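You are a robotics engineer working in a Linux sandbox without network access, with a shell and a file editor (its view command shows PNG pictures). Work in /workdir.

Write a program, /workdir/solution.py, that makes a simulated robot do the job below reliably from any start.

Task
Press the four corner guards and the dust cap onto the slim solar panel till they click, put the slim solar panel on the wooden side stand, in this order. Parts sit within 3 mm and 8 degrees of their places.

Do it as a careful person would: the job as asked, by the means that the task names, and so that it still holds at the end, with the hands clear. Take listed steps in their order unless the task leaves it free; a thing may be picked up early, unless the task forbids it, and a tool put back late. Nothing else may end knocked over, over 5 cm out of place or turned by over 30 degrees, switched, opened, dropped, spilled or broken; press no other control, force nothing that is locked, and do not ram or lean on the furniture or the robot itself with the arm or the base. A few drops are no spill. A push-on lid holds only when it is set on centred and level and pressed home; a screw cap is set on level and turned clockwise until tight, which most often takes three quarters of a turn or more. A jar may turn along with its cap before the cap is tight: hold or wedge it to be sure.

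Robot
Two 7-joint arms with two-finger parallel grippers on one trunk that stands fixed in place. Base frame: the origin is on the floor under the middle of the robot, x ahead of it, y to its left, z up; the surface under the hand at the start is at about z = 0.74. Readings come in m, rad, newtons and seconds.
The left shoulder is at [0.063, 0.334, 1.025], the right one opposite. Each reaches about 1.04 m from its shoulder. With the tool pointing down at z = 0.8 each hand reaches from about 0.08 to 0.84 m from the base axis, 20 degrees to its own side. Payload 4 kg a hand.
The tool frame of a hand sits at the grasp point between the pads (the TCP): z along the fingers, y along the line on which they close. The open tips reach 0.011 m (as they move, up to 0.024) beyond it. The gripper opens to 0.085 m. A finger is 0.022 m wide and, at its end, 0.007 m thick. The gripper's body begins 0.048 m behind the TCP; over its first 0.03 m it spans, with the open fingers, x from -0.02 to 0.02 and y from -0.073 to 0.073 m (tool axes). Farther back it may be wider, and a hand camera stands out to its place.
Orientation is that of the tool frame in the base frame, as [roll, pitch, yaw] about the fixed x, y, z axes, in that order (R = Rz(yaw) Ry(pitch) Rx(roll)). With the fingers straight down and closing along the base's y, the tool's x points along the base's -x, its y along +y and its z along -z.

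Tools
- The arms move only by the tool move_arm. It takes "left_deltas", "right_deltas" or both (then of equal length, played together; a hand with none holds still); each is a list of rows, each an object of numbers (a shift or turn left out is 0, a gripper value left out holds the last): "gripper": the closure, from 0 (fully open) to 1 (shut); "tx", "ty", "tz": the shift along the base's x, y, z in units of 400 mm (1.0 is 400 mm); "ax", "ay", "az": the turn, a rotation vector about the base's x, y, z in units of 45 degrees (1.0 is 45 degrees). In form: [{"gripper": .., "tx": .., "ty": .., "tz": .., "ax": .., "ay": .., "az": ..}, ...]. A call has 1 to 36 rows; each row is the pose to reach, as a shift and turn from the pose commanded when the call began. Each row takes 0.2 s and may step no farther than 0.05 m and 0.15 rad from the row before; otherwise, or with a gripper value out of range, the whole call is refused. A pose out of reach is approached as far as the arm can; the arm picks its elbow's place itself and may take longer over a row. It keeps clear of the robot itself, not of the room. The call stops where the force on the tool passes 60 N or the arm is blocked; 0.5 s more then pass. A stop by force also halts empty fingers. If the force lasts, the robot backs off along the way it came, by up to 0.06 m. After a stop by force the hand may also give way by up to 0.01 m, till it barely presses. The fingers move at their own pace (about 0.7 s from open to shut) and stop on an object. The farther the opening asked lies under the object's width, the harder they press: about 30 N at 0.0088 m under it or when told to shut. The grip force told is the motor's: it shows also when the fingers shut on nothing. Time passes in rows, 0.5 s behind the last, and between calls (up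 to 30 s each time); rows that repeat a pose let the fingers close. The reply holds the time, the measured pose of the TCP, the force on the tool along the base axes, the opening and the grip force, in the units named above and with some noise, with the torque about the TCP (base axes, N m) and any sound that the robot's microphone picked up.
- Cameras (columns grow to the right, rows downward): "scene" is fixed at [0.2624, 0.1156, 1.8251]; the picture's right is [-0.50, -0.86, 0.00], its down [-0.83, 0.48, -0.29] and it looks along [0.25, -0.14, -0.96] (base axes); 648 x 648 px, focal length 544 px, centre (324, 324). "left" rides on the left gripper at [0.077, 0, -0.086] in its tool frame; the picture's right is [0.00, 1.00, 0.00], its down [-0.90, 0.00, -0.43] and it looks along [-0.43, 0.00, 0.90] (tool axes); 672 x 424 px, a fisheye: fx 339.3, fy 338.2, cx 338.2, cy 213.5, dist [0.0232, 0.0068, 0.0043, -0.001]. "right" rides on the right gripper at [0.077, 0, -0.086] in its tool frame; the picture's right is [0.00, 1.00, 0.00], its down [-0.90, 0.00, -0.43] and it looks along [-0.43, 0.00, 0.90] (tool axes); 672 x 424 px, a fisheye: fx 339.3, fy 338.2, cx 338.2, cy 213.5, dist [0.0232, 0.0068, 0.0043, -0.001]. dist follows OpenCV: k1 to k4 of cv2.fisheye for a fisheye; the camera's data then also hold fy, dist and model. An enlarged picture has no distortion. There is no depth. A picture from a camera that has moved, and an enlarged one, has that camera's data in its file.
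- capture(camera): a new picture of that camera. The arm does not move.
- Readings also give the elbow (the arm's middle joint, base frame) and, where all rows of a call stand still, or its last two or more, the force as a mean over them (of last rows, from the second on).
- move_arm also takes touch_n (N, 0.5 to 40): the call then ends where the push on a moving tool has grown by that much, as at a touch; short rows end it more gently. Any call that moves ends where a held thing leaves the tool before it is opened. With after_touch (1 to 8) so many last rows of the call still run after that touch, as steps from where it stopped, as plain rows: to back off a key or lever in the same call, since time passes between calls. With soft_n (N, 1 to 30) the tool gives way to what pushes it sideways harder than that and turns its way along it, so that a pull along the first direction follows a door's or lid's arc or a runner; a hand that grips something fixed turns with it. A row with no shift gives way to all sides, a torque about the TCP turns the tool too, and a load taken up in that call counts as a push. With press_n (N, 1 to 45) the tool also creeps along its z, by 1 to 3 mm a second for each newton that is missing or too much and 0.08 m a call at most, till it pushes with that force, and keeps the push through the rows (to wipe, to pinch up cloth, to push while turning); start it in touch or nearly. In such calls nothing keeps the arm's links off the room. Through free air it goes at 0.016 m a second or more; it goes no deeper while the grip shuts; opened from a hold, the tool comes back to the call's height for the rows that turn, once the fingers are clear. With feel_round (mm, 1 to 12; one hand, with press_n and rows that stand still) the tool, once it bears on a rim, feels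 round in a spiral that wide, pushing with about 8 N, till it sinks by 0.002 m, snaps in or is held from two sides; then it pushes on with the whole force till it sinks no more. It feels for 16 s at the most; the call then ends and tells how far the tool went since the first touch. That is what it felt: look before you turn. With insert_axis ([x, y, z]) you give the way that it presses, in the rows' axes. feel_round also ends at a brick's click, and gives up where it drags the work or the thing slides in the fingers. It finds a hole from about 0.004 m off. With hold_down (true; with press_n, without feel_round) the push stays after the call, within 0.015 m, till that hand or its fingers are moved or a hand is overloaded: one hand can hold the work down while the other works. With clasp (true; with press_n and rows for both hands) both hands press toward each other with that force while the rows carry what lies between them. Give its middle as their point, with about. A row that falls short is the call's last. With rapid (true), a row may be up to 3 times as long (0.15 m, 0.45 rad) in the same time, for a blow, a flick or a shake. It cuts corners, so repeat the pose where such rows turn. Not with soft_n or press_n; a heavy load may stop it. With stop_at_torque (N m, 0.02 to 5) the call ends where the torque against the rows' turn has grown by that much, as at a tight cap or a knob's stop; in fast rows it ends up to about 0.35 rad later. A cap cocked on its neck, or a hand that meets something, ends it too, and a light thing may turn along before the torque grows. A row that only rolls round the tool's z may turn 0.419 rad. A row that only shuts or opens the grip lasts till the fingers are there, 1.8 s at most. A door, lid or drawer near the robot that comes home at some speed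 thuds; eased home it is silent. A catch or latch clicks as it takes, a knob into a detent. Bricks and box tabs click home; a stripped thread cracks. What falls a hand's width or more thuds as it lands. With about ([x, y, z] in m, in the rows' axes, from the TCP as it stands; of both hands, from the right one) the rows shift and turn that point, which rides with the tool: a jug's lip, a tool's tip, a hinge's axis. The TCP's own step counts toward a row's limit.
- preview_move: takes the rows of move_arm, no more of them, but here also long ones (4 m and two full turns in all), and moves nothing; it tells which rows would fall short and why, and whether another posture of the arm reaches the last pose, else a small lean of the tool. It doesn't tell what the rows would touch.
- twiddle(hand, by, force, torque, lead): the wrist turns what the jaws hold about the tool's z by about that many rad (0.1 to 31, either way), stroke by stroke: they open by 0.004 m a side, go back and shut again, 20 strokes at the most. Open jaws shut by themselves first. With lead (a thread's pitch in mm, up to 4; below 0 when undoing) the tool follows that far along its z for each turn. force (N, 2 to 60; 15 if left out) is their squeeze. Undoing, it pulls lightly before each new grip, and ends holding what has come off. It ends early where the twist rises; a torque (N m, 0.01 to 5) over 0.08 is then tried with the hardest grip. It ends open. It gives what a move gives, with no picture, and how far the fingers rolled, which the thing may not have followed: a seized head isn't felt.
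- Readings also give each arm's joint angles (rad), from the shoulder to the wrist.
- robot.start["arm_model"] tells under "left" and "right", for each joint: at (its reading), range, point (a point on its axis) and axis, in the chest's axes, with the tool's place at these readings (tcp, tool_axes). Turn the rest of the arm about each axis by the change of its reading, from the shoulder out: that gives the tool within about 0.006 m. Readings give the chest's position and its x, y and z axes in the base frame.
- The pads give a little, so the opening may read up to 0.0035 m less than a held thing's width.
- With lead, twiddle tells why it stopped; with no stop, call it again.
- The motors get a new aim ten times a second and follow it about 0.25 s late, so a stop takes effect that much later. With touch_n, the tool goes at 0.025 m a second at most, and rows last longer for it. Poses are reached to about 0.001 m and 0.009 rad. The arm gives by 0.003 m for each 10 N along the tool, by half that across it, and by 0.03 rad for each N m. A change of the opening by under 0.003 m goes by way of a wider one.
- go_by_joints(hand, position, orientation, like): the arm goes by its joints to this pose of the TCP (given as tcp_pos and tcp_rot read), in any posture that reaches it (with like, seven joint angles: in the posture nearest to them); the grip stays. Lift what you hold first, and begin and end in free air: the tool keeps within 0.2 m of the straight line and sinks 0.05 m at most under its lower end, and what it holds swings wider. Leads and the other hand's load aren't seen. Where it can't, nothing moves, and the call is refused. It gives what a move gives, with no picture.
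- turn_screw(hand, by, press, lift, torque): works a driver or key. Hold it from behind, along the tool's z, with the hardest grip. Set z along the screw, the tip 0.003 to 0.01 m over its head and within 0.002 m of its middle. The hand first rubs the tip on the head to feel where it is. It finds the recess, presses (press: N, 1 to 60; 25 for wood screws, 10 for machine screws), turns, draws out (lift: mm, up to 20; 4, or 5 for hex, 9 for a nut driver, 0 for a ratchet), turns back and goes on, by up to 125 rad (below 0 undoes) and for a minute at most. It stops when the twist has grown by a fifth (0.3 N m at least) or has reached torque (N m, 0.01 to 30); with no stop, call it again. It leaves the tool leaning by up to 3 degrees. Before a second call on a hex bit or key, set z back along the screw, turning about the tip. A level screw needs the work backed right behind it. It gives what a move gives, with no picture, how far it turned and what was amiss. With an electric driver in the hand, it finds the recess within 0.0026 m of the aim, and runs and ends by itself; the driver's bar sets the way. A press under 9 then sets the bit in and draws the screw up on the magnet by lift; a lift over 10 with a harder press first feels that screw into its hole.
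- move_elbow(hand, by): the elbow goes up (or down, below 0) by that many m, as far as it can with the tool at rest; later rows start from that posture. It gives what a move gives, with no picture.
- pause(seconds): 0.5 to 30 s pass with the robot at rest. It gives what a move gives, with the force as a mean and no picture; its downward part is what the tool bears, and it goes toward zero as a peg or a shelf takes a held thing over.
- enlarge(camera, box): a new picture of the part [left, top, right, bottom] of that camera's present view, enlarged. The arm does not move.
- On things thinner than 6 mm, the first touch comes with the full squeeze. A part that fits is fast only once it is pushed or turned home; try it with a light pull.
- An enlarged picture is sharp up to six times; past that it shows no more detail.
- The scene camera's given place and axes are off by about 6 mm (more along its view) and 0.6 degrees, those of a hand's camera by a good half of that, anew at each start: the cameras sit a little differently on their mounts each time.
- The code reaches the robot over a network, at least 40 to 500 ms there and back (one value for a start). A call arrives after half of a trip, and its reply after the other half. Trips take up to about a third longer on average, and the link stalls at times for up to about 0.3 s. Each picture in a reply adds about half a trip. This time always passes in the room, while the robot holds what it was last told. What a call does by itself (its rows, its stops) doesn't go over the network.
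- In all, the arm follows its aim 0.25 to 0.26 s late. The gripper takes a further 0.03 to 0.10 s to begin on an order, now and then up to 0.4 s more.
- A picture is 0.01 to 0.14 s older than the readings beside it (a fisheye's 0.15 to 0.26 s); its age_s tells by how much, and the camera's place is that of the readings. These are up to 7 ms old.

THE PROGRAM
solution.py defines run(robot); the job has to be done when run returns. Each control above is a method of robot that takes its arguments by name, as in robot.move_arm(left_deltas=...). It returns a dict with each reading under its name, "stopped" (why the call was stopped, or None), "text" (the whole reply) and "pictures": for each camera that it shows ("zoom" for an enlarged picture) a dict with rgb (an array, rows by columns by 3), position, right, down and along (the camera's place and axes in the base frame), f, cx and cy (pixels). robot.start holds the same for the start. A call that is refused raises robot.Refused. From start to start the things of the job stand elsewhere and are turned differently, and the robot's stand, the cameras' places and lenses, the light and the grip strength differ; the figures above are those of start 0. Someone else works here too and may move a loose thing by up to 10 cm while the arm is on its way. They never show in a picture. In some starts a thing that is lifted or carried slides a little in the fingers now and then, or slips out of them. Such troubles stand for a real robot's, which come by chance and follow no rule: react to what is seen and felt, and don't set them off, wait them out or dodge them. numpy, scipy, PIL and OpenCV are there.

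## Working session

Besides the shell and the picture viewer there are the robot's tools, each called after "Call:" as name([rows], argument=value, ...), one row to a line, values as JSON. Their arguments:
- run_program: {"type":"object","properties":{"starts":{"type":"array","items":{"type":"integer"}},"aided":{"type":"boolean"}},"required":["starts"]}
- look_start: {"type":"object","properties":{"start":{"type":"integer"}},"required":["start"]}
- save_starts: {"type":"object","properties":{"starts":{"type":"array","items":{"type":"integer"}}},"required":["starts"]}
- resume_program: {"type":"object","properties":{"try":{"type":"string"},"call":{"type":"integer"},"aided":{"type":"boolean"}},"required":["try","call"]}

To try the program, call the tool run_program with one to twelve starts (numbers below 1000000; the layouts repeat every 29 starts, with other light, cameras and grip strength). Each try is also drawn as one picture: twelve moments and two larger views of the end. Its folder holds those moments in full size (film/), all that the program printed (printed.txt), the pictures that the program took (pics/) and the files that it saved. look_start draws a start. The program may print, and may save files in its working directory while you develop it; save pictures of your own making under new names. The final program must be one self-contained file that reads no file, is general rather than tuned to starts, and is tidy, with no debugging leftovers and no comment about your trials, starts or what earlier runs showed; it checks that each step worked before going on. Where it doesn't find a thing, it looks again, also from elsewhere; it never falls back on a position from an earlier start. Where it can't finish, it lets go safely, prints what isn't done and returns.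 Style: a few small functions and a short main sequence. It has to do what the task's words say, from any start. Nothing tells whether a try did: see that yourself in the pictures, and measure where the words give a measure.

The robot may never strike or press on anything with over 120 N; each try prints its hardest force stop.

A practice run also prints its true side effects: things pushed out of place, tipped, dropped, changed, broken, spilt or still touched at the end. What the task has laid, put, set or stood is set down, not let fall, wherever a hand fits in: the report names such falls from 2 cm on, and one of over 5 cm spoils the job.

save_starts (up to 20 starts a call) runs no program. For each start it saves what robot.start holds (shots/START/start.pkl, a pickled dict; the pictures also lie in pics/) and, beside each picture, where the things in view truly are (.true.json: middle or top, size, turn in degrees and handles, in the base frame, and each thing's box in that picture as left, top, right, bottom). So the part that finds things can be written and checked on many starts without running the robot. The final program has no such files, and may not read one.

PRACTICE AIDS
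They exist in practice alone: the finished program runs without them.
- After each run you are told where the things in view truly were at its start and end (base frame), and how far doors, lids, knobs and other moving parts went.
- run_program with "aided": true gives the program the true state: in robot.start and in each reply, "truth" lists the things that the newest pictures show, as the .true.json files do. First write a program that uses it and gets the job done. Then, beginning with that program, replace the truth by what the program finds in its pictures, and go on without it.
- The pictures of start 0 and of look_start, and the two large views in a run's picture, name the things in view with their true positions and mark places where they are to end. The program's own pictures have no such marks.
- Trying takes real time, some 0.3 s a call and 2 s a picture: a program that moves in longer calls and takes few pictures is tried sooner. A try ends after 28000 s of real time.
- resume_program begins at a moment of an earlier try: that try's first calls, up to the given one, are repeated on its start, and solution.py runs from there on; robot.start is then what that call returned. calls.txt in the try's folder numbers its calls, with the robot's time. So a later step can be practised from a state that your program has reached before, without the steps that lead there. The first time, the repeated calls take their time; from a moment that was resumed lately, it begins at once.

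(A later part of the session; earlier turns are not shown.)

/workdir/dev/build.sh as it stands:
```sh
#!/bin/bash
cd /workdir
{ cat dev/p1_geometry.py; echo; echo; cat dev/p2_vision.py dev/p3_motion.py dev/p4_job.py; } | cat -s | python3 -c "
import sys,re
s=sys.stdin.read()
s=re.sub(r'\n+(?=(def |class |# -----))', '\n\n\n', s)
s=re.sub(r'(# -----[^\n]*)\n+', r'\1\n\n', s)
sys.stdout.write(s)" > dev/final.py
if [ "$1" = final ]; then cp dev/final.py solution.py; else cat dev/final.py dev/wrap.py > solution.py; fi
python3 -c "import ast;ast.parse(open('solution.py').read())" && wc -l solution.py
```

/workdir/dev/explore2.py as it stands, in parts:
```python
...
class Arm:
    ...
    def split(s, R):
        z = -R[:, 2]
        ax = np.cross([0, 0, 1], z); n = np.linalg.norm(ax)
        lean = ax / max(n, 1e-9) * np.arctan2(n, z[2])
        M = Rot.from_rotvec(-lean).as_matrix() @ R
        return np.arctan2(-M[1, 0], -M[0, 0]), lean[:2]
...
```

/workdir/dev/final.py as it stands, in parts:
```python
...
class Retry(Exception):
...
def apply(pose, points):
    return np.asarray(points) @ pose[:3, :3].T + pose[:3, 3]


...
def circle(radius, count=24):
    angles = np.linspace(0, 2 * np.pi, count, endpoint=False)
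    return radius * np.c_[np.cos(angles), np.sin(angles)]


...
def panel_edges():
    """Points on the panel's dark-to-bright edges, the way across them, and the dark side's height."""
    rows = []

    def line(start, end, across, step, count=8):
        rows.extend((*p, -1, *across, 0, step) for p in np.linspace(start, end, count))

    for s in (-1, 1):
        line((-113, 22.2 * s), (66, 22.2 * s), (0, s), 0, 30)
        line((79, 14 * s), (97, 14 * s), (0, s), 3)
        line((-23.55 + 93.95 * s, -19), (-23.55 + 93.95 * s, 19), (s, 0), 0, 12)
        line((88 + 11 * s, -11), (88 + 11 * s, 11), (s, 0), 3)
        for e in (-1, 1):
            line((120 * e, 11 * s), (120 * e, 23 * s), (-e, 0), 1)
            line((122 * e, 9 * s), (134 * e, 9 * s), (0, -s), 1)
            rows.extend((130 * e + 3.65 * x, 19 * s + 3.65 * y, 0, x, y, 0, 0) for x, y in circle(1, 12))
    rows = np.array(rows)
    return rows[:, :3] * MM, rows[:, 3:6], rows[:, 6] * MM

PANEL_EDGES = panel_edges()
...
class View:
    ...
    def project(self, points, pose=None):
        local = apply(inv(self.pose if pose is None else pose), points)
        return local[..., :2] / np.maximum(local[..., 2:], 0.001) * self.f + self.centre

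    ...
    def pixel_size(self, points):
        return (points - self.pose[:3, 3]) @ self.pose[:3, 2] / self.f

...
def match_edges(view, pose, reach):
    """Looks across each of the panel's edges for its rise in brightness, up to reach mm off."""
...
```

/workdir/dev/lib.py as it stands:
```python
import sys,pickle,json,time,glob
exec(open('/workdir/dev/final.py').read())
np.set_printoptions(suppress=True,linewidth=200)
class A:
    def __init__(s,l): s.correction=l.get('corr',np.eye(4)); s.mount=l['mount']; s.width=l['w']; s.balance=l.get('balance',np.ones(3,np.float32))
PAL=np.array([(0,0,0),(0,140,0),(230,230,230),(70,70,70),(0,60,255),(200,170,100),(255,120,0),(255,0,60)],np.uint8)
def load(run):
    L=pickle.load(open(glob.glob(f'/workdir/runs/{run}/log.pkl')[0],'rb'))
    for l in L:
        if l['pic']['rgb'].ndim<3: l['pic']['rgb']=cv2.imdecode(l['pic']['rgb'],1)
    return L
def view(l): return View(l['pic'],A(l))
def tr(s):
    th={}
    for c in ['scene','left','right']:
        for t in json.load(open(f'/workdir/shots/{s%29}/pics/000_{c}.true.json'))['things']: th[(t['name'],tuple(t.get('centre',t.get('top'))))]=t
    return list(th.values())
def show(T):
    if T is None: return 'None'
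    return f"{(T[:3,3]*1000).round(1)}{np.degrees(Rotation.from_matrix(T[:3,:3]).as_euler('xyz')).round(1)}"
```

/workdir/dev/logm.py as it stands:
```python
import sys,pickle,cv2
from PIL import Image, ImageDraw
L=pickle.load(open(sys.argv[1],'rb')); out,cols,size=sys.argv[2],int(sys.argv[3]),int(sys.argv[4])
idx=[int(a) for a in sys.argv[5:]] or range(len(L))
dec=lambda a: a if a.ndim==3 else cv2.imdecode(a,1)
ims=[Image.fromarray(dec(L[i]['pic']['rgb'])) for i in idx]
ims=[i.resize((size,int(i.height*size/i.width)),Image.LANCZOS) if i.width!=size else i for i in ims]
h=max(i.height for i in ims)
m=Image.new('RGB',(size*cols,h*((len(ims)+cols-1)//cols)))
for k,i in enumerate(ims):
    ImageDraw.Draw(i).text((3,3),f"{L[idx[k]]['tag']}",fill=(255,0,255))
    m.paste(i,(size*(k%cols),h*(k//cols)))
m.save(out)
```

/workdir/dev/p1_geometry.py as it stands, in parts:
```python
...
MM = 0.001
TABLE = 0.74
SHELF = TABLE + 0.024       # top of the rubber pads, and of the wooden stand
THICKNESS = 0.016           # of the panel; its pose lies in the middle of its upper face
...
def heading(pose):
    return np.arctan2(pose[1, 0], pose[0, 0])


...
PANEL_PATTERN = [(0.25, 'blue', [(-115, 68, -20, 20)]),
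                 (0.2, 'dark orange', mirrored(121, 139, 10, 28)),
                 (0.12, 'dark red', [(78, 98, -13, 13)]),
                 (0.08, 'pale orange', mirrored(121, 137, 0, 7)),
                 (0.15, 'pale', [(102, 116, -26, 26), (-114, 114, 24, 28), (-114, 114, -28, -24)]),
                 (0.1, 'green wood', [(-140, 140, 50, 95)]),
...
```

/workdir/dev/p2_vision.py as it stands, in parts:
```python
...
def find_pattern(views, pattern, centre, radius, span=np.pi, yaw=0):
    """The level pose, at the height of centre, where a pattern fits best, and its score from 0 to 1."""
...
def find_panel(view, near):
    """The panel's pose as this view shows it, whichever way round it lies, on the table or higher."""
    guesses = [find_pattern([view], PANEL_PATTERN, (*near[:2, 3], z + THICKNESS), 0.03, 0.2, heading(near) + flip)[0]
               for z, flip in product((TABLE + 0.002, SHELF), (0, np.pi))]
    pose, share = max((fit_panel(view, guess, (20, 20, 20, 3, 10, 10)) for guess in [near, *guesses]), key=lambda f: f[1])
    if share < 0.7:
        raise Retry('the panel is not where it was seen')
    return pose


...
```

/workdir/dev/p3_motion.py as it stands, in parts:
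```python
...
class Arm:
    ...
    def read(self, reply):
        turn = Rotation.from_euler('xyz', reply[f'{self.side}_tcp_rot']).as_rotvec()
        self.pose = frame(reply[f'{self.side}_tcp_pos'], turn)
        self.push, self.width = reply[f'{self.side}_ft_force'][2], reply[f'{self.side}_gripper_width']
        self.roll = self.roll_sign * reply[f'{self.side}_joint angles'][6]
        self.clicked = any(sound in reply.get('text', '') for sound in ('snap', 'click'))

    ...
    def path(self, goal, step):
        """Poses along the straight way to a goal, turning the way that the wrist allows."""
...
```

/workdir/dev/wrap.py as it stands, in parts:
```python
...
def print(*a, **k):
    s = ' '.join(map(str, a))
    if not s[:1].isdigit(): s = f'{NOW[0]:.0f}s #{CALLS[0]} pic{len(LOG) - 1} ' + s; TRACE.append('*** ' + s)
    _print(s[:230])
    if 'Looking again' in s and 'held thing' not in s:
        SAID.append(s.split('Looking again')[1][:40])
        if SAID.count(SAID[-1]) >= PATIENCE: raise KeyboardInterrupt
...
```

View /workdir/v/a.png

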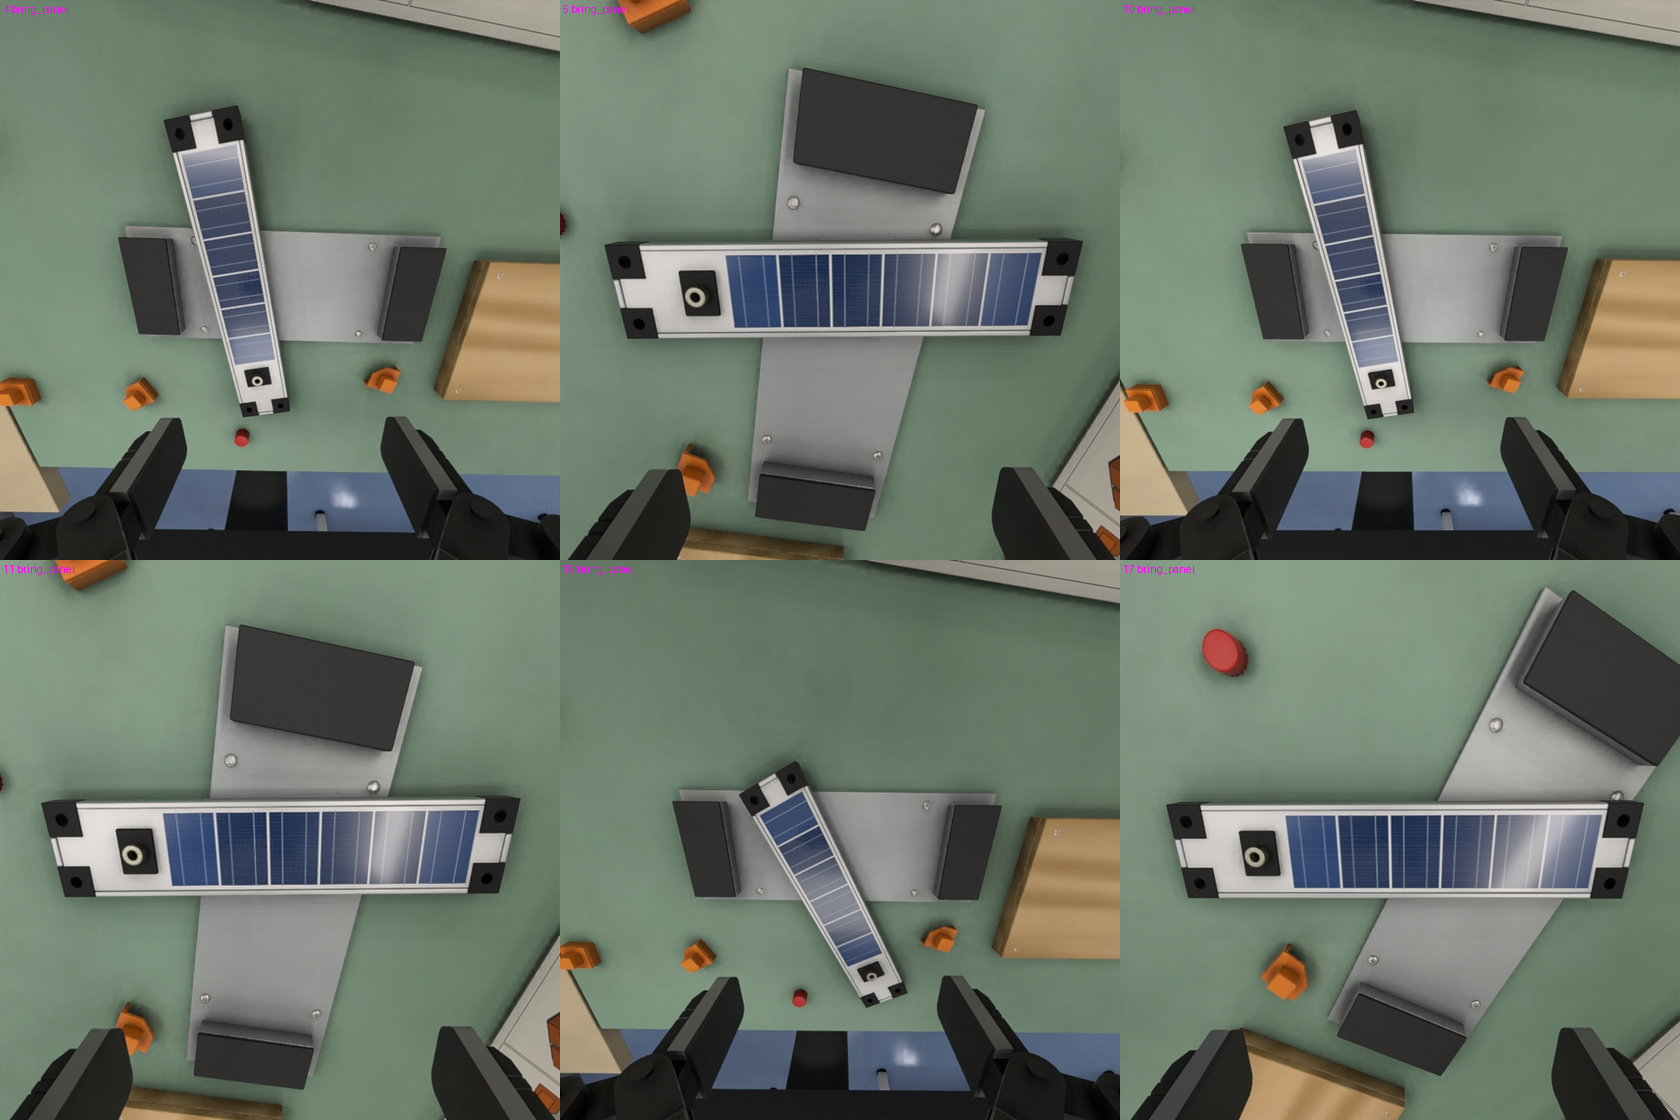

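```bash
cd /workdir && cat > dev/sub.py <<'EOF'
def sub(f, a, b):
    f = {'1': 'dev/p1_geometry.py', '2': 'dev/p2_vision.py', '3': 'dev/p3_motion.py', '4': 'dev/p4_job.py'}.get(str(f), f)
    s = open(f).read(); assert s.count(a) == 1, (f, a, s.count(a)); open(f, 'w').write(s.replace(a, b))
EOF
python - <<'EOF'
exec(open('dev/sub.py').read())
sub(2, '''    guesses = [find_pattern([view], PANEL_PATTERN, (*near[:2, 3], z + THICKNESS), 0.03, 0.2, heading(near) + flip)[0]
               for z, flip in product((TABLE + 0.002, SHELF), (0, np.pi))]
    pose, share = max((fit_panel(view, guess, (20, 20, 20, 3, 10, 10)) for guess in [near, *guesses]), key=lambda f: f[1])
    if share < 0.7:
''', '''    fits = []
    for flip, z in product((0, np.pi), SHELF + THICKNESS + np.array([0, -7, 7, -14, 14, -21, -28, -35]) * MM):
        guess = find_pattern([view], PANEL_PATTERN, (*near[:2, 3], z), 0.03, 0.2, heading(near) + flip)[0]
        fits.append(fit_panel(view, guess, (20, 20, 20, 3, 10, 10)))
        if fits[-1][1] > 0.9:
            break
    pose, share = max(fits, key=lambda fit: fit[1])
    if share < 0.7:
''')
EOF
dev/build.sh; cat > dev/t17.py <<'EOF'
exec(open('/workdir/dev/lib.py').read())
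from multiprocessing import Pool
import os
def job(run):
    out=[]
    try: L=load(run)
    except Exception as e: return [f'{run} {e}']
    for i,l in enumerate(L):
        tag=l['tag']
        if l['panel'] is None: continue
        if not(('bring_panel' in tag and l['pic']['f']>420) or 'calibrate' in tag): continue
        v=view(l); n=[0]
        global fit_panel
        f0=fit_panel; res=[]
        def g(*a,**k):
            r=f0(*a,**k); res.append(round(r[1],2)); return r
        fit_panel=g
        t=time.process_time()
        try: p=show(find_panel(v,l['panel']))
        except Retry as e: p='FAIL'
        fit_panel=f0
        out.append(f"{run} {tag} {p} n={len(res)} best={max(res)} t={time.process_time()-t:.1f} {res if len(res)>3 else ''}")
    return out
runs=sorted(os.path.basename(r) for p in sys.argv[1:] for r in glob.glob('/workdir/runs/'+p))
cv2.setNumThreads(1)
with Pool(os.cpu_count()) as P:
    for o in P.map(job,runs):
        for s in o: print(s)
EOF
nproc; OMP_NUM_THREADS=1 OPENBLAS_NUM_THREADS=1 python dev/t17.py '018*' '014*' '013*' > /tmp/t17.txt; wc -l /tmp/t17.txt; grep -v 'n=1 ' /tmp/t17.txt | cut -c1-230
```

```text
1066 solution.py
2
185 /tmp/t17.txt
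013_start30 5 bring_panel [592.4 -33.  761.3][ -0.3  -0.2 -57.3] n=4 best=0.94 t=2.1 [np.float64(0.3), np.float64(0.39), np.float64(0.27), np.float64(0.94)]
013_start30 30 bring_panel [560.3  -1.4 779.9][ -1.8   0.3 -88.8] n=16 best=0.79 t=8.4 [np.float64(0.79), np.float64(0.79), np.float64(0.79), np.float64(0.6), np.float64(0.79), np.float64(0.58), np.float64(0.79), np.float64(0.24),
013_start30 32 bring_panel [ 518.6 -346.5  779.5][ -1.6   0.2 -89.9] n=16 best=0.74 t=8.4 [np.float64(0.74), np.float64(0.74), np.float64(0.74), np.float64(0.6), np.float64(0.74), np.float64(0.6), np.float64(0.6), np.float64(0.5),
013_start32 9 calibrate [658.8   0.8 781.4][ -0.3  -0.1 -89.7] n=16 best=0.9 t=8.6 [np.float64(0.9), np.float64(0.73), np.float64(0.9), np.float64(0.51), np.float64(0.9), np.float64(0.51), np.float64(0.52), np.float64(0.54), np.fl
013_start32 39 bring_panel [657.4  -8.3 779.5][ -1.6   0.2 -90.5] n=16 best=0.85 t=8.6 [np.float64(0.85), np.float64(0.85), np.float64(0.82), np.float64(0.66), np.float64(0.85), np.float64(0.66), np.float64(0.85), np.float64(0.35)
013_start32 44 bring_panel [657.   -8.5 779.7][ -1.5   0.4 -90.9] n=16 best=0.82 t=8.6 [np.float64(0.82), np.float64(0.82), np.float64(0.82), np.float64(0.62), np.float64(0.61), np.float64(0.62), np.float64(0.31), np.float64(0.28)
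013_start32 46 bring_panel [ 618.4 -346.7  779.8][ -1.6   0.1 -89.9] n=16 best=0.89 t=8.1 [np.float64(0.89), np.float64(0.89), np.float64(0.89), np.float64(0.64), np.float64(0.89), np.float64(0.64), np.float64(0.62), np.float64(0.
013_start33 6 calibrate [610.2  49.4 786.3][  0.2  -0.4 -90.1] n=16 best=0.9 t=8.2 [np.float64(0.9), np.float64(0.71), np.float64(0.9), np.float64(0.57), np.float64(0.9), np.float64(0.53), np.float64(0.52), np.float64(0.52), np.fl
013_start33 8 calibrate [605.4  47.4 785.6][  0.2   0.6 -90.1] n=16 best=0.81 t=8.2 [np.float64(0.81), np.float64(0.77), np.float64(0.81), np.float64(0.51), np.float64(0.81), np.float64(0.22), np.float64(0.24), np.float64(0.27), n
013_start33 28 bring_panel [607.5  46.1 779.3][ -1.5   0.3 -90.4] n=16 best=0.78 t=8.3 [np.float64(0.78), np.float64(0.78), np.float64(0.78), np.float64(0.62), np.float64(0.78), np.float64(0.62), np.float64(0.24), np.float64(0.26)
013_start34 33 bring_panel [609.5  -1.3 779.7][ -1.1   0.3 -90.6] n=16 best=0.79 t=8.8 [np.float64(0.76), np.float64(0.76), np.float64(0.76), np.float64(0.79), np.float64(0.76), np.float64(0.58), np.float64(0.61), np.float64(0.21)
013_start34 38 bring_panel [609.5  -1.  779.8][ -1.2   0.  -90.6] n=16 best=0.75 t=8.3 [np.float64(0.75), np.float64(0.75), np.float64(0.75), np.float64(0.62), np.float64(0.62), np.float64(0.62), np.float64(0.75), np.float64(0.23)
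013_start34 40 bring_panel [ 570.2 -346.9  779.8][ -1.    0.2 -89.9] n=16 best=0.75 t=8.7 [np.float64(0.75), np.float64(0.75), np.float64(0.75), np.float64(0.61), np.float64(0.75), np.float64(0.6), np.float64(0.61), np.float64(0.4
013_start35 11 calibrate [655.2 145.1 782.7][  0.4   0.5 -90. ] n=16 best=0.87 t=8.8 [np.float64(0.87), np.float64(0.87), np.float64(0.87), np.float64(0.59), np.float64(0.27), np.float64(0.6), np.float64(0.17), np.float64(0.38), n
013_start35 30 bring_panel [ 617.3 -197.8  779.8][ -2.1   0.4 -90.3] n=16 best=0.79 t=8.0 [np.float64(0.79), np.float64(0.79), np.float64(0.79), np.float64(0.61), np.float64(0.79), np.float64(0.6), np.float64(0.52), np.float64(0.6
013_start36 11 calibrate [656.5 101.6 783.8][  0.5   0.7 -89.9] n=16 best=0.87 t=8.3 [np.float64(0.87), np.float64(0.87), np.float64(0.87), np.float64(0.57), np.float64(0.87), np.float64(0.55), np.float64(0.3), np.float64(0.29), n
013_start36 30 bring_panel [ 619.5 -244.   779.6][ -1.4   0.1 -90.1] n=16 best=0.81 t=8.4 [np.float64(0.81), np.float64(0.81), np.float64(0.81), np.float64(0.63), np.float64(0.81), np.float64(0.63), np.float64(0.63), np.float64(0.
013_start38 28 bring_panel [606.6  48.1 779. ][ -1.7   0.3 -90.2] n=16 best=0.82 t=8.3 [np.float64(0.82), np.float64(0.82), np.float64(0.82), np.float64(0.65), np.float64(0.82), np.float64(0.65), np.float64(0.49), np.float64(0.25)
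013_start38 30 bring_panel [ 568.8 -296.4  779.1][ -1.8   0.3 -90.3] n=16 best=0.82 t=8.2 [np.float64(0.82), np.float64(0.82), np.float64(0.82), np.float64(0.65), np.float64(0.58), np.float64(0.65), np.float64(0.65), np.float64(0.
013_start45 5 bring_panel [511.7 300.  751. ][ 0.7 -0.3 72.4] n=6 best=0.97 t=3.1 [np.float64(0.47), np.float64(0.28), np.float64(0.22), np.float64(0.46), np.float64(0.28), np.float64(0.97)]
013_start45 11 bring_panel [515.9 112.7 750.7][ 0.7 -0.4 87.2] n=6 best=0.99 t=3.1 [np.float64(0.23), np.float64(0.47), np.float64(0.49), np.float64(0.44), np.float64(0.26), np.float64(0.99)]
013_start45 18 calibrate [608.   54.7 776.1][-0.1 -0.2 88.8] n=2 best=0.96 t=1.0 
013_start45 52 bring_panel [576.8  52.7 779.6][ 1.3  0.2 89.2] n=16 best=0.82 t=8.2 [np.float64(0.82), np.float64(0.82), np.float64(0.82), np.float64(0.62), np.float64(0.82), np.float64(0.59), np.float64(0.32), np.float64(0.22), n
014_start37 30 bring_panel [606.1  -2.8 779.5][ -1.9   0.4 -90.6] n=16 best=0.82 t=8.3 [np.float64(0.82), np.float64(0.82), np.float64(0.82), np.float64(0.62), np.float64(0.82), np.float64(0.62), np.float64(0.62), np.float64(0.34)
014_start37 35 bring_panel [606.   -1.9 780. ][ -1.3  -0.  -90.6] n=16 best=0.71 t=8.0 [np.float64(0.71), np.float64(0.71), np.float64(0.71), np.float64(0.6), np.float64(0.71), np.float64(0.62), np.float64(0.4), np.float64(0.38), 
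014_start37 37 bring_panel [ 568.4 -344.9  779.5][ -1.8   0.2 -89.9] n=16 best=0.79 t=8.3 [np.float64(0.79), np.float64(0.79), np.float64(0.79), np.float64(0.59), np.float64(0.79), np.float64(0.59), np.float64(0.59), np.float64(0.
014_start39 28 bring_panel [606.7  49.9 779.6][ -1.4   0.3 -89.6] n=16 best=0.71 t=8.0 [np.float64(0.71), np.float64(0.71), np.float64(0.71), np.float64(0.59), np.float64(0.71), np.float64(0.59), np.float64(0.29), np.float64(0.23)
014_start39 30 bring_panel [ 571.3 -295.7  779.7][ -1.4   0.2 -90. ] n=16 best=0.77 t=8.0 [np.float64(0.77), np.float64(0.77), np.float64(0.77), np.float64(0.64), np.float64(0.77), np.float64(0.64), np.float64(0.6), np.float64(0.5
014_start40 5 bring_panel [608.4  46.4 766.5][  0.   -0.4 119.7] n=2 best=1.0 t=1.0 
014_start40 11 bring_panel [611.4  47.8 766.2][  0.1  -0.4 124.3] n=2 best=0.98 t=1.0 
014_start41 5 bring_panel [476.4 187.5 751.7][  -0.8   -0.5 -131. ] n=6 best=0.96 t=3.2 [np.float64(0.27), np.float64(0.27), np.float64(0.42), np.float64(0.43), np.float64(0.24), np.float64(0.96)]
014_start41 30 bring_panel [554.9  -1.3 779.7][ -1.4   0.3 -89.4] n=16 best=0.71 t=8.3 [np.float64(0.71), np.float64(0.71), np.float64(0.71), np.float64(0.64), np.float64(0.71), np.float64(0.57), np.float64(0.21), np.float64(0.24)
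014_start41 32 bring_panel [ 518.7 -345.6  780. ][ -1.3  -0.2 -90. ] n=16 best=0.71 t=8.6 [np.float64(0.71), np.float64(0.71), np.float64(0.71), np.float64(0.65), np.float64(0.71), np.float64(0.65), np.float64(0.62), np.float64(0.
014_start42 5 bring_panel [465.6 208.  763.1][ 0.2 -0.3 78.3] n=2 best=0.97 t=1.1 
014_start42 10 calibrate [660.3  -1.3 788.1][-0.1 -0.1 90. ] n=3 best=1.0 t=1.7 
014_start43 5 bring_panel [654.6   9.  754.4][  0.5  -0.4 116.5] n=4 best=1.0 t=2.1 [np.float64(0.45), np.float64(0.47), np.float64(0.25), np.float64(1.0)]
014_start44 9 calibrate [656.5  45.2 788.1][  0.3  -0.  -89.8] n=3 best=1.0 t=1.5 
014_start44 11 calibrate [659.2  50.3 787.9][  0.4   0.  -89.8] n=16 best=0.9 t=8.3 [np.float64(0.9), np.float64(0.88), np.float64(0.9), np.float64(0.53), np.float64(0.9), np.float64(0.27), np.float64(0.28), np.float64(0.29), np.f
014_start44 36 bring_panel [657.6  48.1 779.6][ -1.7   0.3 -90.5] n=16 best=0.79 t=8.2 [np.float64(0.79), np.float64(0.79), np.float64(0.79), np.float64(0.62), np.float64(0.79), np.float64(0.62), np.float64(0.35), np.float64(0.31)
014_start44 41 bring_panel [658.   49.3 779.8][ -1.2   0.3 -90.3] n=16 best=0.75 t=8.4 [np.float64(0.75), np.float64(0.71), np.float64(0.75), np.float64(0.55), np.float64(0.75), np.float64(0.55), np.float64(0.71), np.float64(0.26)
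014_start44 43 bring_panel [ 619.9 -296.2  779.7][ -1.2   0.2 -90.3] n=16 best=0.75 t=8.1 [np.float64(0.75), np.float64(0.75), np.float64(0.75), np.float64(0.61), np.float64(0.75), np.float64(0.57), np.float64(0.4), np.float64(0.3
014_start46 5 bring_panel [582.2   4.9 764.1][  0.8   0.1 -16.9] n=2 best=0.98 t=1.1 
014_start46 32 bring_panel [607.9  39.7 779.9][ -2.1   0.2 -91.6] n=16 best=0.86 t=8.2 [np.float64(0.86), np.float64(0.86), np.float64(0.86), np.float64(0.59), np.float64(0.86), np.float64(0.59), np.float64(0.86), np.float64(0.46)
014_start46 34 bring_panel [ 568.5 -298.1  779.8][ -1.5   0.1 -90.4] n=16 best=0.79 t=8.5 [np.float64(0.79), np.float64(0.79), np.float64(0.79), np.float64(0.57), np.float64(0.79), np.float64(0.57), np.float64(0.57), np.float64(0.
014_start47 5 bring_panel FAIL n=16 best=0.12 t=8.6 [np.float64(0.02), np.float64(0.04), np.float64(0.08), np.float64(0.05), np.float64(0.09), np.float64(0.03), np.float64(0.03), np.float64(0.05), np.float64(0.12), np.float64(0.03
014_start47 15 bring_panel FAIL n=16 best=0.07 t=8.1 [np.float64(0.02), np.float64(0.03), np.float64(0.05), np.float64(0.02), np.float64(0.07), np.float64(0.02), np.float64(0.05), np.float64(0.05), 0, 0, np.float64(0.02), np.float
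014_start48 5 bring_panel [611.7 102.3 759.3][   0.3   -1.3 -172.4] n=16 best=0.85 t=8.5 [np.float64(0.33), np.float64(0.3), np.float64(0.33), np.float64(0.85), np.float64(0.36), np.float64(0.85), np.float64(0.85), np.float64(0.61
014_start48 7 bring_panel [654.7  97.5 778.8][-1.1 -1.  91.5] n=16 best=0.81 t=8.3 [np.float64(0.81), np.float64(0.81), np.float64(0.81), np.float64(0.62), np.float64(0.29), np.float64(0.62), np.float64(0.52), np.float64(0.33), np
014_start48 8 calibrate [657.8  97.9 778.5][-0.1  0.4 91.7] n=16 best=0.88 t=8.2 [np.float64(0.88), np.float64(0.88), np.float64(0.88), np.float64(0.73), np.float64(0.57), np.float64(0.58), np.float64(0.53), np.float64(0.55), np.f
014_start48 9 calibrate [654.8  97.8 778.8][-0.7 -0.8 91.6] n=16 best=0.8 t=8.2 [np.float64(0.8), np.float64(0.8), np.float64(0.8), np.float64(0.58), np.float64(0.8), np.float64(0.5), np.float64(0.5), np.float64(0.48), np.float64(
014_start48 10 calibrate [655.4 101.1 778.7][ 0.1 -0.6 91.7] n=16 best=0.79 t=7.8 [np.float64(0.79), np.float64(0.79), np.float64(0.79), np.float64(0.79), np.float64(0.64), np.float64(0.31), np.float64(0.27), np.float64(0.25), np.
014_start48 33 bring_panel [656.4  98.3 779.9][-1.6 -0.9 91.4] n=16 best=0.76 t=7.9 [np.float64(0.76), np.float64(0.76), np.float64(0.76), np.float64(0.61), np.float64(0.76), np.float64(0.61), np.float64(0.53), np.float64(0.53), n
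018_start47 5 bring_panel [650.9  -8.2 769.3][   0.2   -0.4 -169.4] n=2 best=0.99 t=1.1 
018_start47 11 bring_panel [651.2  -8.  769.2][   0.2   -0.4 -169.4] n=2 best=0.97 t=1.0 
018_start47 17 bring_panel [595.3 -51.2 769. ][   1.    1. -153.] n=2 best=0.97 t=1.1 
018_start47 23 bring_panel [594.8 -51.  768.8][   1.    1. -153.] n=2 best=0.99 t=1.1 
```

```bash
cd /workdir && cat > dev/t18.py <<'EOF'
exec(open('/workdir/dev/lib.py').read())
from PIL import Image
ims=[]
for a in sys.argv[1:]:
    run,i=a.split(':'); l=load(run)[int(i)]; v=view(l)
    pose=find_panel(v,l['panel'])
    misfit,visible,found=match_edges(v,pose,1)
    e=np.full(len(found),9.); e[found]=misfit(pose)
    ok=found&(abs(e)<max(0.5,v.pixel_size(pose[:3,3])/MM))
    im=cv2.resize(np.clip(v.rgb,0,255).astype(np.uint8),None,fx=2.4,fy=2.4,interpolation=cv2.INTER_CUBIC)
    P=v.project(apply(pose,PANEL_EDGES[0]))
    for p,vi,o in zip(P,visible,ok):
        cv2.circle(im,tuple(((p+.5)*2.4).astype(int)),2,(0,255,0) if o else (255,0,255) if vi else (0,0,0),-1)
    y=int(P[:,1].mean()*2.4); ims.append(im[max(0,y-170):max(0,y-170)+340])
    print(a,show(pose),[( (ok&f).sum(),(visible&f).sum()) for f in abs(PANEL_EDGES[1].T[:2])>0.8])
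w=min(i.shape[1] for i in ims)
Image.fromarray(np.vstack([i[:,:w] for i in ims])).save('/workdir/v/a.png')
EOF
python dev/t18.py 014_start41:30 014_start37:35 014_start48:10
```

```text
014_start41:30 [554.9  -1.3 779.7][ -1.4   0.3 -89.4] [(np.int64(20), np.int64(28)), (np.int64(71), np.int64(71))]
014_start37:35 [606.   -1.9 780. ][ -1.3  -0.  -90.6] [(np.int64(20), np.int64(28)), (np.int64(72), np.int64(72))]
014_start48:10 [655.4 101.1 778.7][ 0.1 -0.6 91.7] [(np.int64(76), np.int64(96)), (np.int64(130), np.int64(132))]
```

View /workdir/v/a.png

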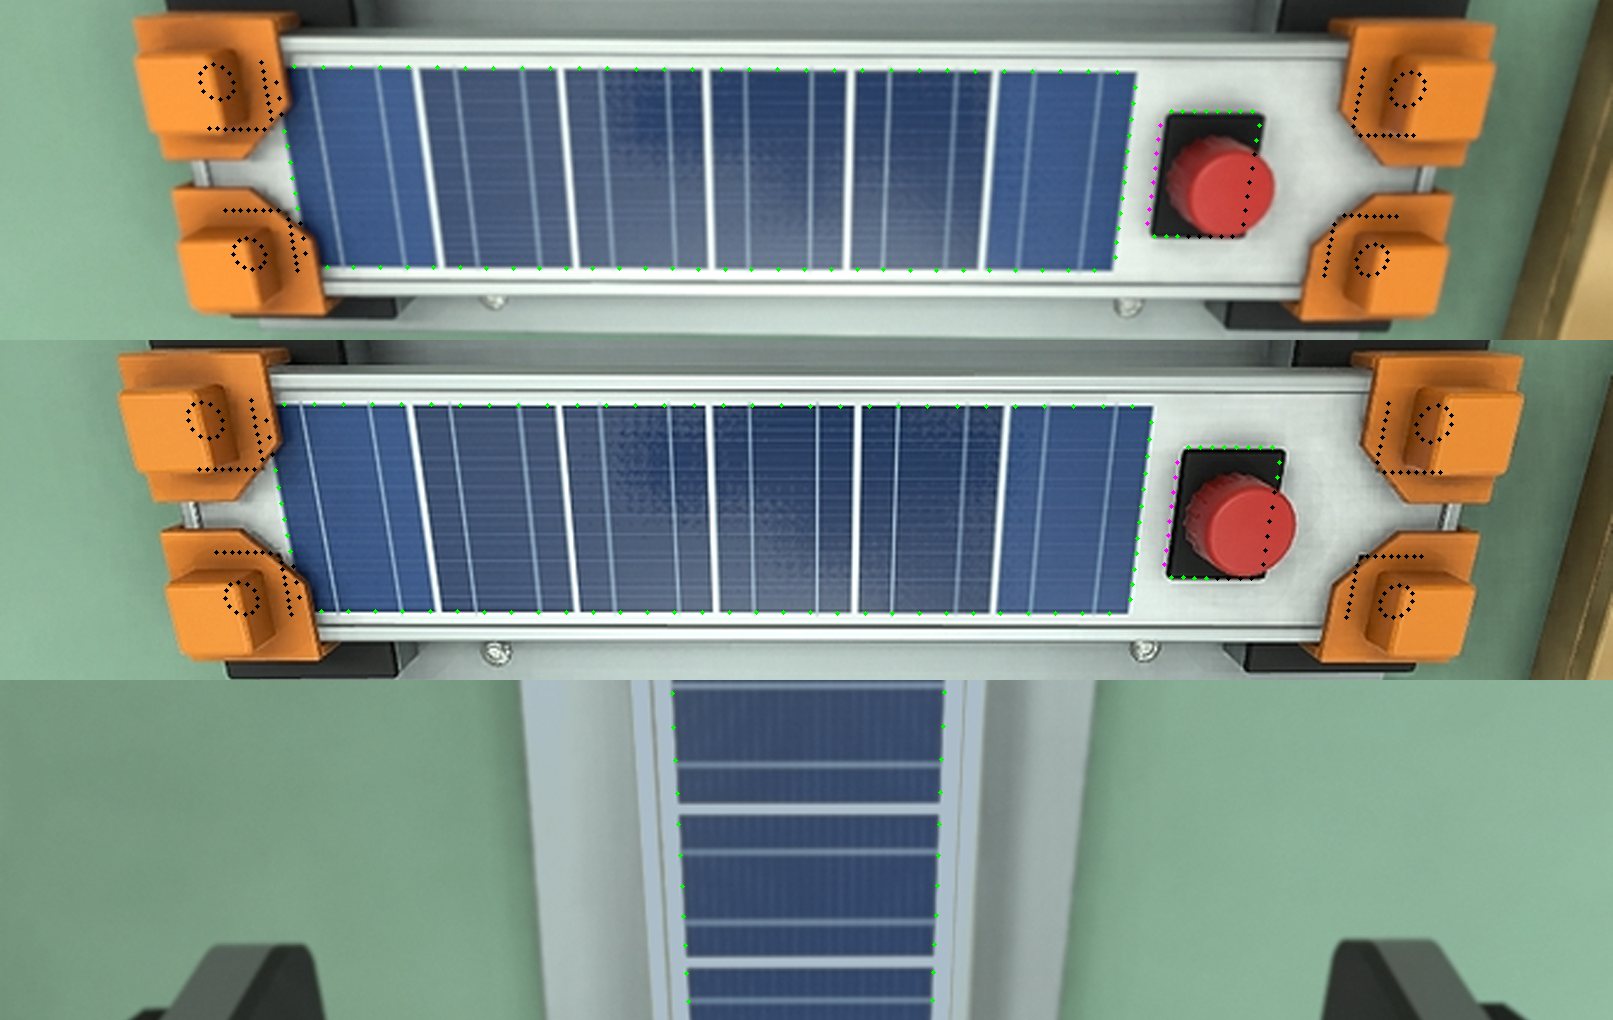

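```bash
cd /workdir && cat > dev/t19.py <<'EOF'
exec(open('/workdir/dev/lib.py').read())
import os
P,AC,ST=PANEL_EDGES
def group(i):
    x,y=P[i,:2]*1000; a=AC[i]
    if abs(P[i,2])<1e-9: return 'hole'
    if abs(abs(y)-22.2)<.01 and abs(a[1])>.9: return 'cell side'
    if 76<x<100: return 'conn side' if abs(a[1])>.9 else f'conn end{a[0]:+.0f}'
    if abs(x)<118.5: return f'cell end{a[0]:+.0f}'
    return f'block side' if abs(a[1])>.9 else f'block end{np.sign(x):+.0f}'
G=np.array([group(i) for i in range(len(P))])
data=[]
if not os.path.exists('/tmp/t19.pkl'):
    for run in sorted(os.path.basename(r) for p in ('013*','014*') for r in glob.glob('/workdir/runs/'+p)):
        if run.endswith(('47','48')): continue
        for l in load(run):
            if ('calibrate' in l['tag'] or 'locate_panel_end' in l['tag'] or ('bring_panel' in l['tag'] and l['pic']['f']>420)):
                v=view(l); pose,share=fit_panel(v,l['panel'],(20,20,20,3,10,10) )
                if share<0.7: continue
                data.append((run,l,pose))
    pickle.dump(data,open('/tmp/t19.pkl','wb'))
data=pickle.load(open('/tmp/t19.pkl','rb'))
R={}
for run,l,pose in data:
    v=view(l); pose,share=fit_panel(v,pose,(20,20,20,3,10,10),(2,1))
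    misfit,visible,found=match_edges(v,pose,1.5)
    e=np.full(len(found),np.nan); e[found]=misfit(pose)
    c=apply(inv(pose),v.pose[:3,3])-P; slope=(c*AC).sum(1)/c[:,2]
    for g in set(G):
        for side in (0,1):
            m=(G==g)&found&((slope<0)==side)
            if m.sum()>=3: R.setdefault((g,side),[]).append((np.median(e[m]),slope[m].mean()))
for k in sorted(R):
    r=np.array(R[k]); A_=np.c_[np.ones(len(r)),r[:,1]]; co=np.linalg.lstsq(A_,r[:,0],rcond=None)[0]
    print(k[0],'from dark' if k[1] else 'from bright',len(r),'mean %.2f sd %.2f'%(r[:,0].mean(),r[:,0].std()),'slope range',r[:,1].min().round(2),r[:,1].max().round(2),'fit',co.round(2))
EOF
OMP_NUM_THREADS=1 python dev/t19.py
```

```text
block end+1 from bright 117 mean -0.02 sd 0.04 slope range 0.12 1.33 fit [-0.02  0.  ]
block end+1 from dark 34 mean 0.04 sd 0.02 slope range -0.18 -0.03 fit [-0.01 -0.47]
block end-1 from bright 121 mean -0.13 sd 0.04 slope range 0.01 1.42 fit [-0.16  0.05]
block end-1 from dark 32 mean -0.07 sd 0.02 slope range -0.13 -0.01 fit [-0.11 -0.41]
block side from bright 171 mean -0.04 sd 0.03 slope range 0.04 0.3 fit [-0.07  0.13]
block side from dark 99 mean 0.00 sd 0.03 slope range -0.23 -0.01 fit [-0.06 -0.42]
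cell end+1 from bright 61 mean 0.07 sd 0.07 slope range 0.0 0.43 fit [0.05 0.1 ]
cell end+1 from dark 145 mean 0.17 sd 0.11 slope range -1.07 -0.0 fit [ 0.04 -0.31]
cell end-1 from bright 32 mean -0.13 sd 0.02 slope range 0.02 0.14 fit [-0.15  0.11]
cell end-1 from dark 154 mean -0.04 sd 0.06 slope range -1.41 -0.0 fit [-0.11 -0.12]
cell side from bright 137 mean -0.07 sd 0.06 slope range 0.02 0.15 fit [ 0.03 -1.15]
cell side from dark 235 mean -0.05 sd 0.05 slope range -0.41 -0.08 fit [-0.06 -0.01]
conn end+1 from bright 46 mean 0.06 sd 0.07 slope range 0.0 0.29 fit [0.   0.34]
conn end+1 from dark 130 mean 0.15 sd 0.12 slope range -1.22 -0.0 fit [ 0.07 -0.15]
conn end-1 from bright 147 mean 0.42 sd 0.19 slope range 0.03 1.11 fit [ 0.55 -0.31]
conn end-1 from dark 59 mean 0.38 sd 0.14 slope range -0.4 -0.01 fit [ 0.06 -1.3 ]
conn side from bright 121 mean 0.20 sd 0.06 slope range 0.0 0.2 fit [0.11 0.66]
conn side from dark 206 mean 0.17 sd 0.09 slope range -0.37 -0.07 fit [ 0.04 -0.74]
hole from bright 185 mean 0.04 sd 0.09 slope range 0.05 0.61 fit [-0.12  0.54]
hole from dark 185 mean -0.11 sd 0.07 slope range -0.48 -0.05 fit [-0.18 -0.25]
```

```bash
cd /workdir && python - <<'EOF'
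exec(open('dev/sub.py').read())
sub(1, "line((79, 14 * s), (97, 14 * s), (0, s), 3)", "line((79, 13.8 * s), (97, 13.8 * s), (0, s), 3)")
sub(1, "line((88 + 11 * s, -11), (88 + 11 * s, 11), (s, 0), 3)", "line((88.2 + 10.65 * s, -11), (88.2 + 10.65 * s, 11), (s, 0), 3)")
sub(2, "if fits[-1][1] > 0.9:", "if fits[-1][1] > 0.85:")
sub('dev/t17.py', "res.append(round(r[1],2))", "res.append(round(float(r[1]),2))")
sub('dev/t17.py', " {res if len(res)>3 else ''}", "")
EOF
dev/build.sh; OMP_NUM_THREADS=1 OPENBLAS_NUM_THREADS=1 python dev/t17.py '018*' '014*' '013*' > /tmp/t17.txt; grep -v 'best=1.0\|best=0.9' /tmp/t17.txt | cut -c1-150
```

```text
1066 solution.py
014_start40 17 calibrate [560.6 101.  787.4][-0.1  0.  90.7] n=1 best=0.87 t=0.5
014_start43 11 calibrate [609.7  46.  781.1][ 0.   0.1 91.1] n=1 best=0.87 t=0.5
014_start47 5 bring_panel FAIL n=16 best=0.09 t=8.0
014_start47 15 bring_panel FAIL n=16 best=0.06 t=7.6
014_start48 9 calibrate [654.9  97.9 778.9][-0.6 -0.7 91.6] n=16 best=0.84 t=8.1
014_start48 33 bring_panel [656.4  98.4 779.9][-1.6 -0.9 91.4] n=16 best=0.84 t=7.8
```

```bash
cd /workdir && sed -n '/119s/,$p' runs/018_start39/trace.txt | cut -c1-200 | tail -48; python dev/logm.py runs/018_start39/log.pkl v/a.png 3 480 13 14 15 16 17
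```

```text
119s #48    mv r 8 [488.3  -1.9 834. ] [-180.     0.1   37.6] F [0.4, -0.2, 0.3] w 0.0852 0.1 q [0.3, 0.8, -0.6, 1.4, 0.5, 1.0, -0.4]  
119s #49   look 15 f 901
119s #49 find_tumbled corner guard [463.2 -13.7 742.1][ 37.  -30.8  46.8] 0.109 tilt 47 low 739.3
119s #49 STEP 0 corner guard (47, array([463., -14., 742.]))
127s #50    mv r 15 [ 421.  -452.1 1079. ] [-180.     0.   -39.2] F [-0.4, -0.4, 0.5] w 0.0852 0.1 q [-0.6, 0.2, -0.3, 1.6, 0.1, 1.4, -0.4]  
131s #51    mv l 17 [469.  -36.3 832.3] [179.9   0.9 -77.5] F [-0.3, -0.1, 0.0] w 0.028 0.1 q [0.3, 0.9, -0.8, 1.4, 0.7, 1.1, 0.1]  
132s #52    mv l 2 [468.  -37.1 798.8] [179.9   0.9 -77.4] F [-0.7, -0.2, -0.7] w 0.028 0.0 q   
133s #53    mv l 1 [469.1 -34.8 801. ] [179.9   0.8 -77.4] F [-0.5, 0.3, 0.4] w 0.028 0.0 q   
134s #54    mv l 1 [466.8 -35.8 800.1] [179.9   0.9 -77.4] F [0.0, 1.1, 0.0] w 0.028 0.0 q   
135s #55    mv l 1 [467.7 -34.9 800.1] [179.9   0.8 -77.4] F [-0.6, -0.3, -0.1] w 0.028 0.2 q   
136s #56    mv l 5 [468.4 -35.6 777.6] [179.9   0.9 -77.4] F [0.5, 0.0, 0.1] w 0.028 0.0 q   
138s #57    mv l 2 [468.5 -35.6 778. ] [179.9   0.9 -77.4] F [-0.7, 0.2, 0.2] w 0.0228 27.4 q   
139s #58    mv l 5 [467.4 -34.9 848.6] [179.9   0.9 -77.4] F [-0.9, -0.5, 0.1] w 0.0228 28.1 q   
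139s #58 picked left corner guard [463.2 -13.7 742.1][ 37.  -30.8  46.8] grasp [ 7.9  8.  40.8][-180.   -45.8 -134.7]
143s #59    mv l 12 [452.1  10.5 850.2] [ 180.   -45.9 -104.6] F [-0.4, 0.4, -0.4] w 0.0228 27.7 q [-0.5, 1.3, -1.3, 1.8, 0.7, 0.7, 1.0]  
144s #60    mv l 3 [451.3  10.8 793.6] [-179.9  -45.9 -104.6] F [0.2, -0.2, 1.2] w 0.0228 27.7 q   
145s #61    mv l 1 [452.9  11.2 795.2] [-180.   -45.8 -104.6] F [-0.1, 0.1, 0.6] w 0.0228 27.8 q   
146s #62    mv l 1 [452.2  10.1 796.1] [-180.   -45.8 -104.6] F [-0.3, -0.2, -0.6] w 0.0228 28.1 q   
146s #63    mv l 1 [452.3  10.2 795. ] [-180.   -45.8 -104.6] F [0.6, 0.2, -1.1] w 0.0228 27.8 q   
149s #64    mv l 7 [453.2   8.9 780.7] [-180.   -45.8 -104.6] F [0.6, 0.6, -0.8] w 0.0223 28.0 q [-0.4, 1.4, -1.2, 1.8, 0.8, 0.6, 1.0] stopped in row 7 (left hand): the force on the tool changed by as
150s #65    mv l 2 [453.3   8.8 780.9] [-180.   -45.8 -104.6] F [-0.3, 0.6, -0.1] w 0.0325 0.1 q   
151s #66    mv l 4 [454.7   9.2 834.9] [-179.9  -45.7 -104.6] F [0.3, -0.1, 1.1] w 0.0325 0.1 q   
151s #66 set_aside left [454.7   9.2 834.9][-179.9  -45.7 -104.6]
155s #67    mv l 17 [ 419.9  448.6 1080.5] [180.   -0.1 -38.1] F [-0.7, -0.6, -0.7] w 0.0325 0.1 q [-1.2, 0.4, -1.3, 1.5, 0.4, 1.5, 0.6]  
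159s #68    mv r 15 [411.2   3.  853.4] [179.9   0.1  -5.5] F [0.4, 0.7, 0.5] w 0.0398 0.0 q [0.4, 0.7, -0.5, 1.6, 0.4, 0.9, -1.2]  
159s #69   look 16 f 1057
159s #69 find_upright corner guard [451.3  -1.5 740. ][ 0.  0. 30.] 0.097 tilt 0 low 740.0
159s #69 STEP 1 corner guard (0, array([451.,  -2., 740.]))
162s #70    mv r 7 [452.2  -3.2 832.5] [179.9  -0.1  30. ] F [-0.4, -0.1, 0.1] w 0.0279 0.1 q [0.3, 0.8, -0.6, 1.6, 0.5, 1.0, -0.6]  
163s #71    mv r 2 [452.8  -2.7 802.6] [179.9   0.   30. ] F [-1.2, 0.0, 0.0] w 0.0279 0.1 q   
164s #72    mv r 1 [451.8  -1.9 801.5] [179.9  -0.1  30. ] F [-0.3, -0.6, -0.3] w 0.0279 0.0 q   
164s #73    mv r 1 [451.2  -2.5 801.5] [179.9  -0.1  30. ] F [-0.3, 0.5, -0.3] w 0.0279 0.2 q   
165s #74    mv r 1 [450.7  -1.2 801.3] [179.9  -0.1  30. ] F [0.4, -0.5, 0.3] w 0.0279 0.0 q   
166s #75    mv r 1 [451.6  -2.2 801.7] [179.9  -0.1  30. ] F [-0.5, -0.5, 0.3] w 0.0279 0.0 q   
168s #76    mv r 5 [451.6  -1.6 779.2] [179.9   0.   30. ] F [0.1, -0.7, -0.2] w 0.0279 0.2 q   
169s #77    mv r 2 [451.6  -1.5 779.4] [179.9  -0.1  30. ] F [0.3, 0.5, 0.7] w 0.0159 28.2 q   
171s #78    mv r 5 [451.5  -2.2 849.5] [179.9  -0.1  30. ] F [-0.6, 0.5, -0.3] w 0.0159 27.8 q   
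171s #78 picked right corner guard [451.3  -1.5 740. ][ 0.  0. 30.] grasp [ 0.  -0.  39.9][180.   0.  -0.]
175s #79    mv r 15 [451.9  -1.4 853.2] [-160.6   23.4  -37.8] F [-1.2, -0.4, 0.4] w 0.0159 28.0 q [-0.0, 0.8, -0.7, 1.8, -0.1, 0.6, -1.1]  
176s #80    mv r 2 [451.8  -1.4 853.2] [-160.6   23.4  -37.8] F [0.5, -0.5, -0.3] w 0.0498 0.0 q   ['heard: thud']
178s #81    mv r 6 [451.9  -1.4 853.2] [-160.6   23.4  -37.8] F [-0.1, -0.3, 0.0] w 0.0498 0.0 q [-0.0, 0.8, -0.7, 1.8, -0.1, 0.6, -1.1]  
182s #82    mv r 16 [ 450.8   -0.9 1037.6] [-180.     0.1   40.5] F [0.0, -1.0, -0.1] w 0.0847 0.0 q [0.3, 0.6, -0.8, 1.2, 0.5, 1.5, -0.3]  
182s #83   look 17 f 324
```

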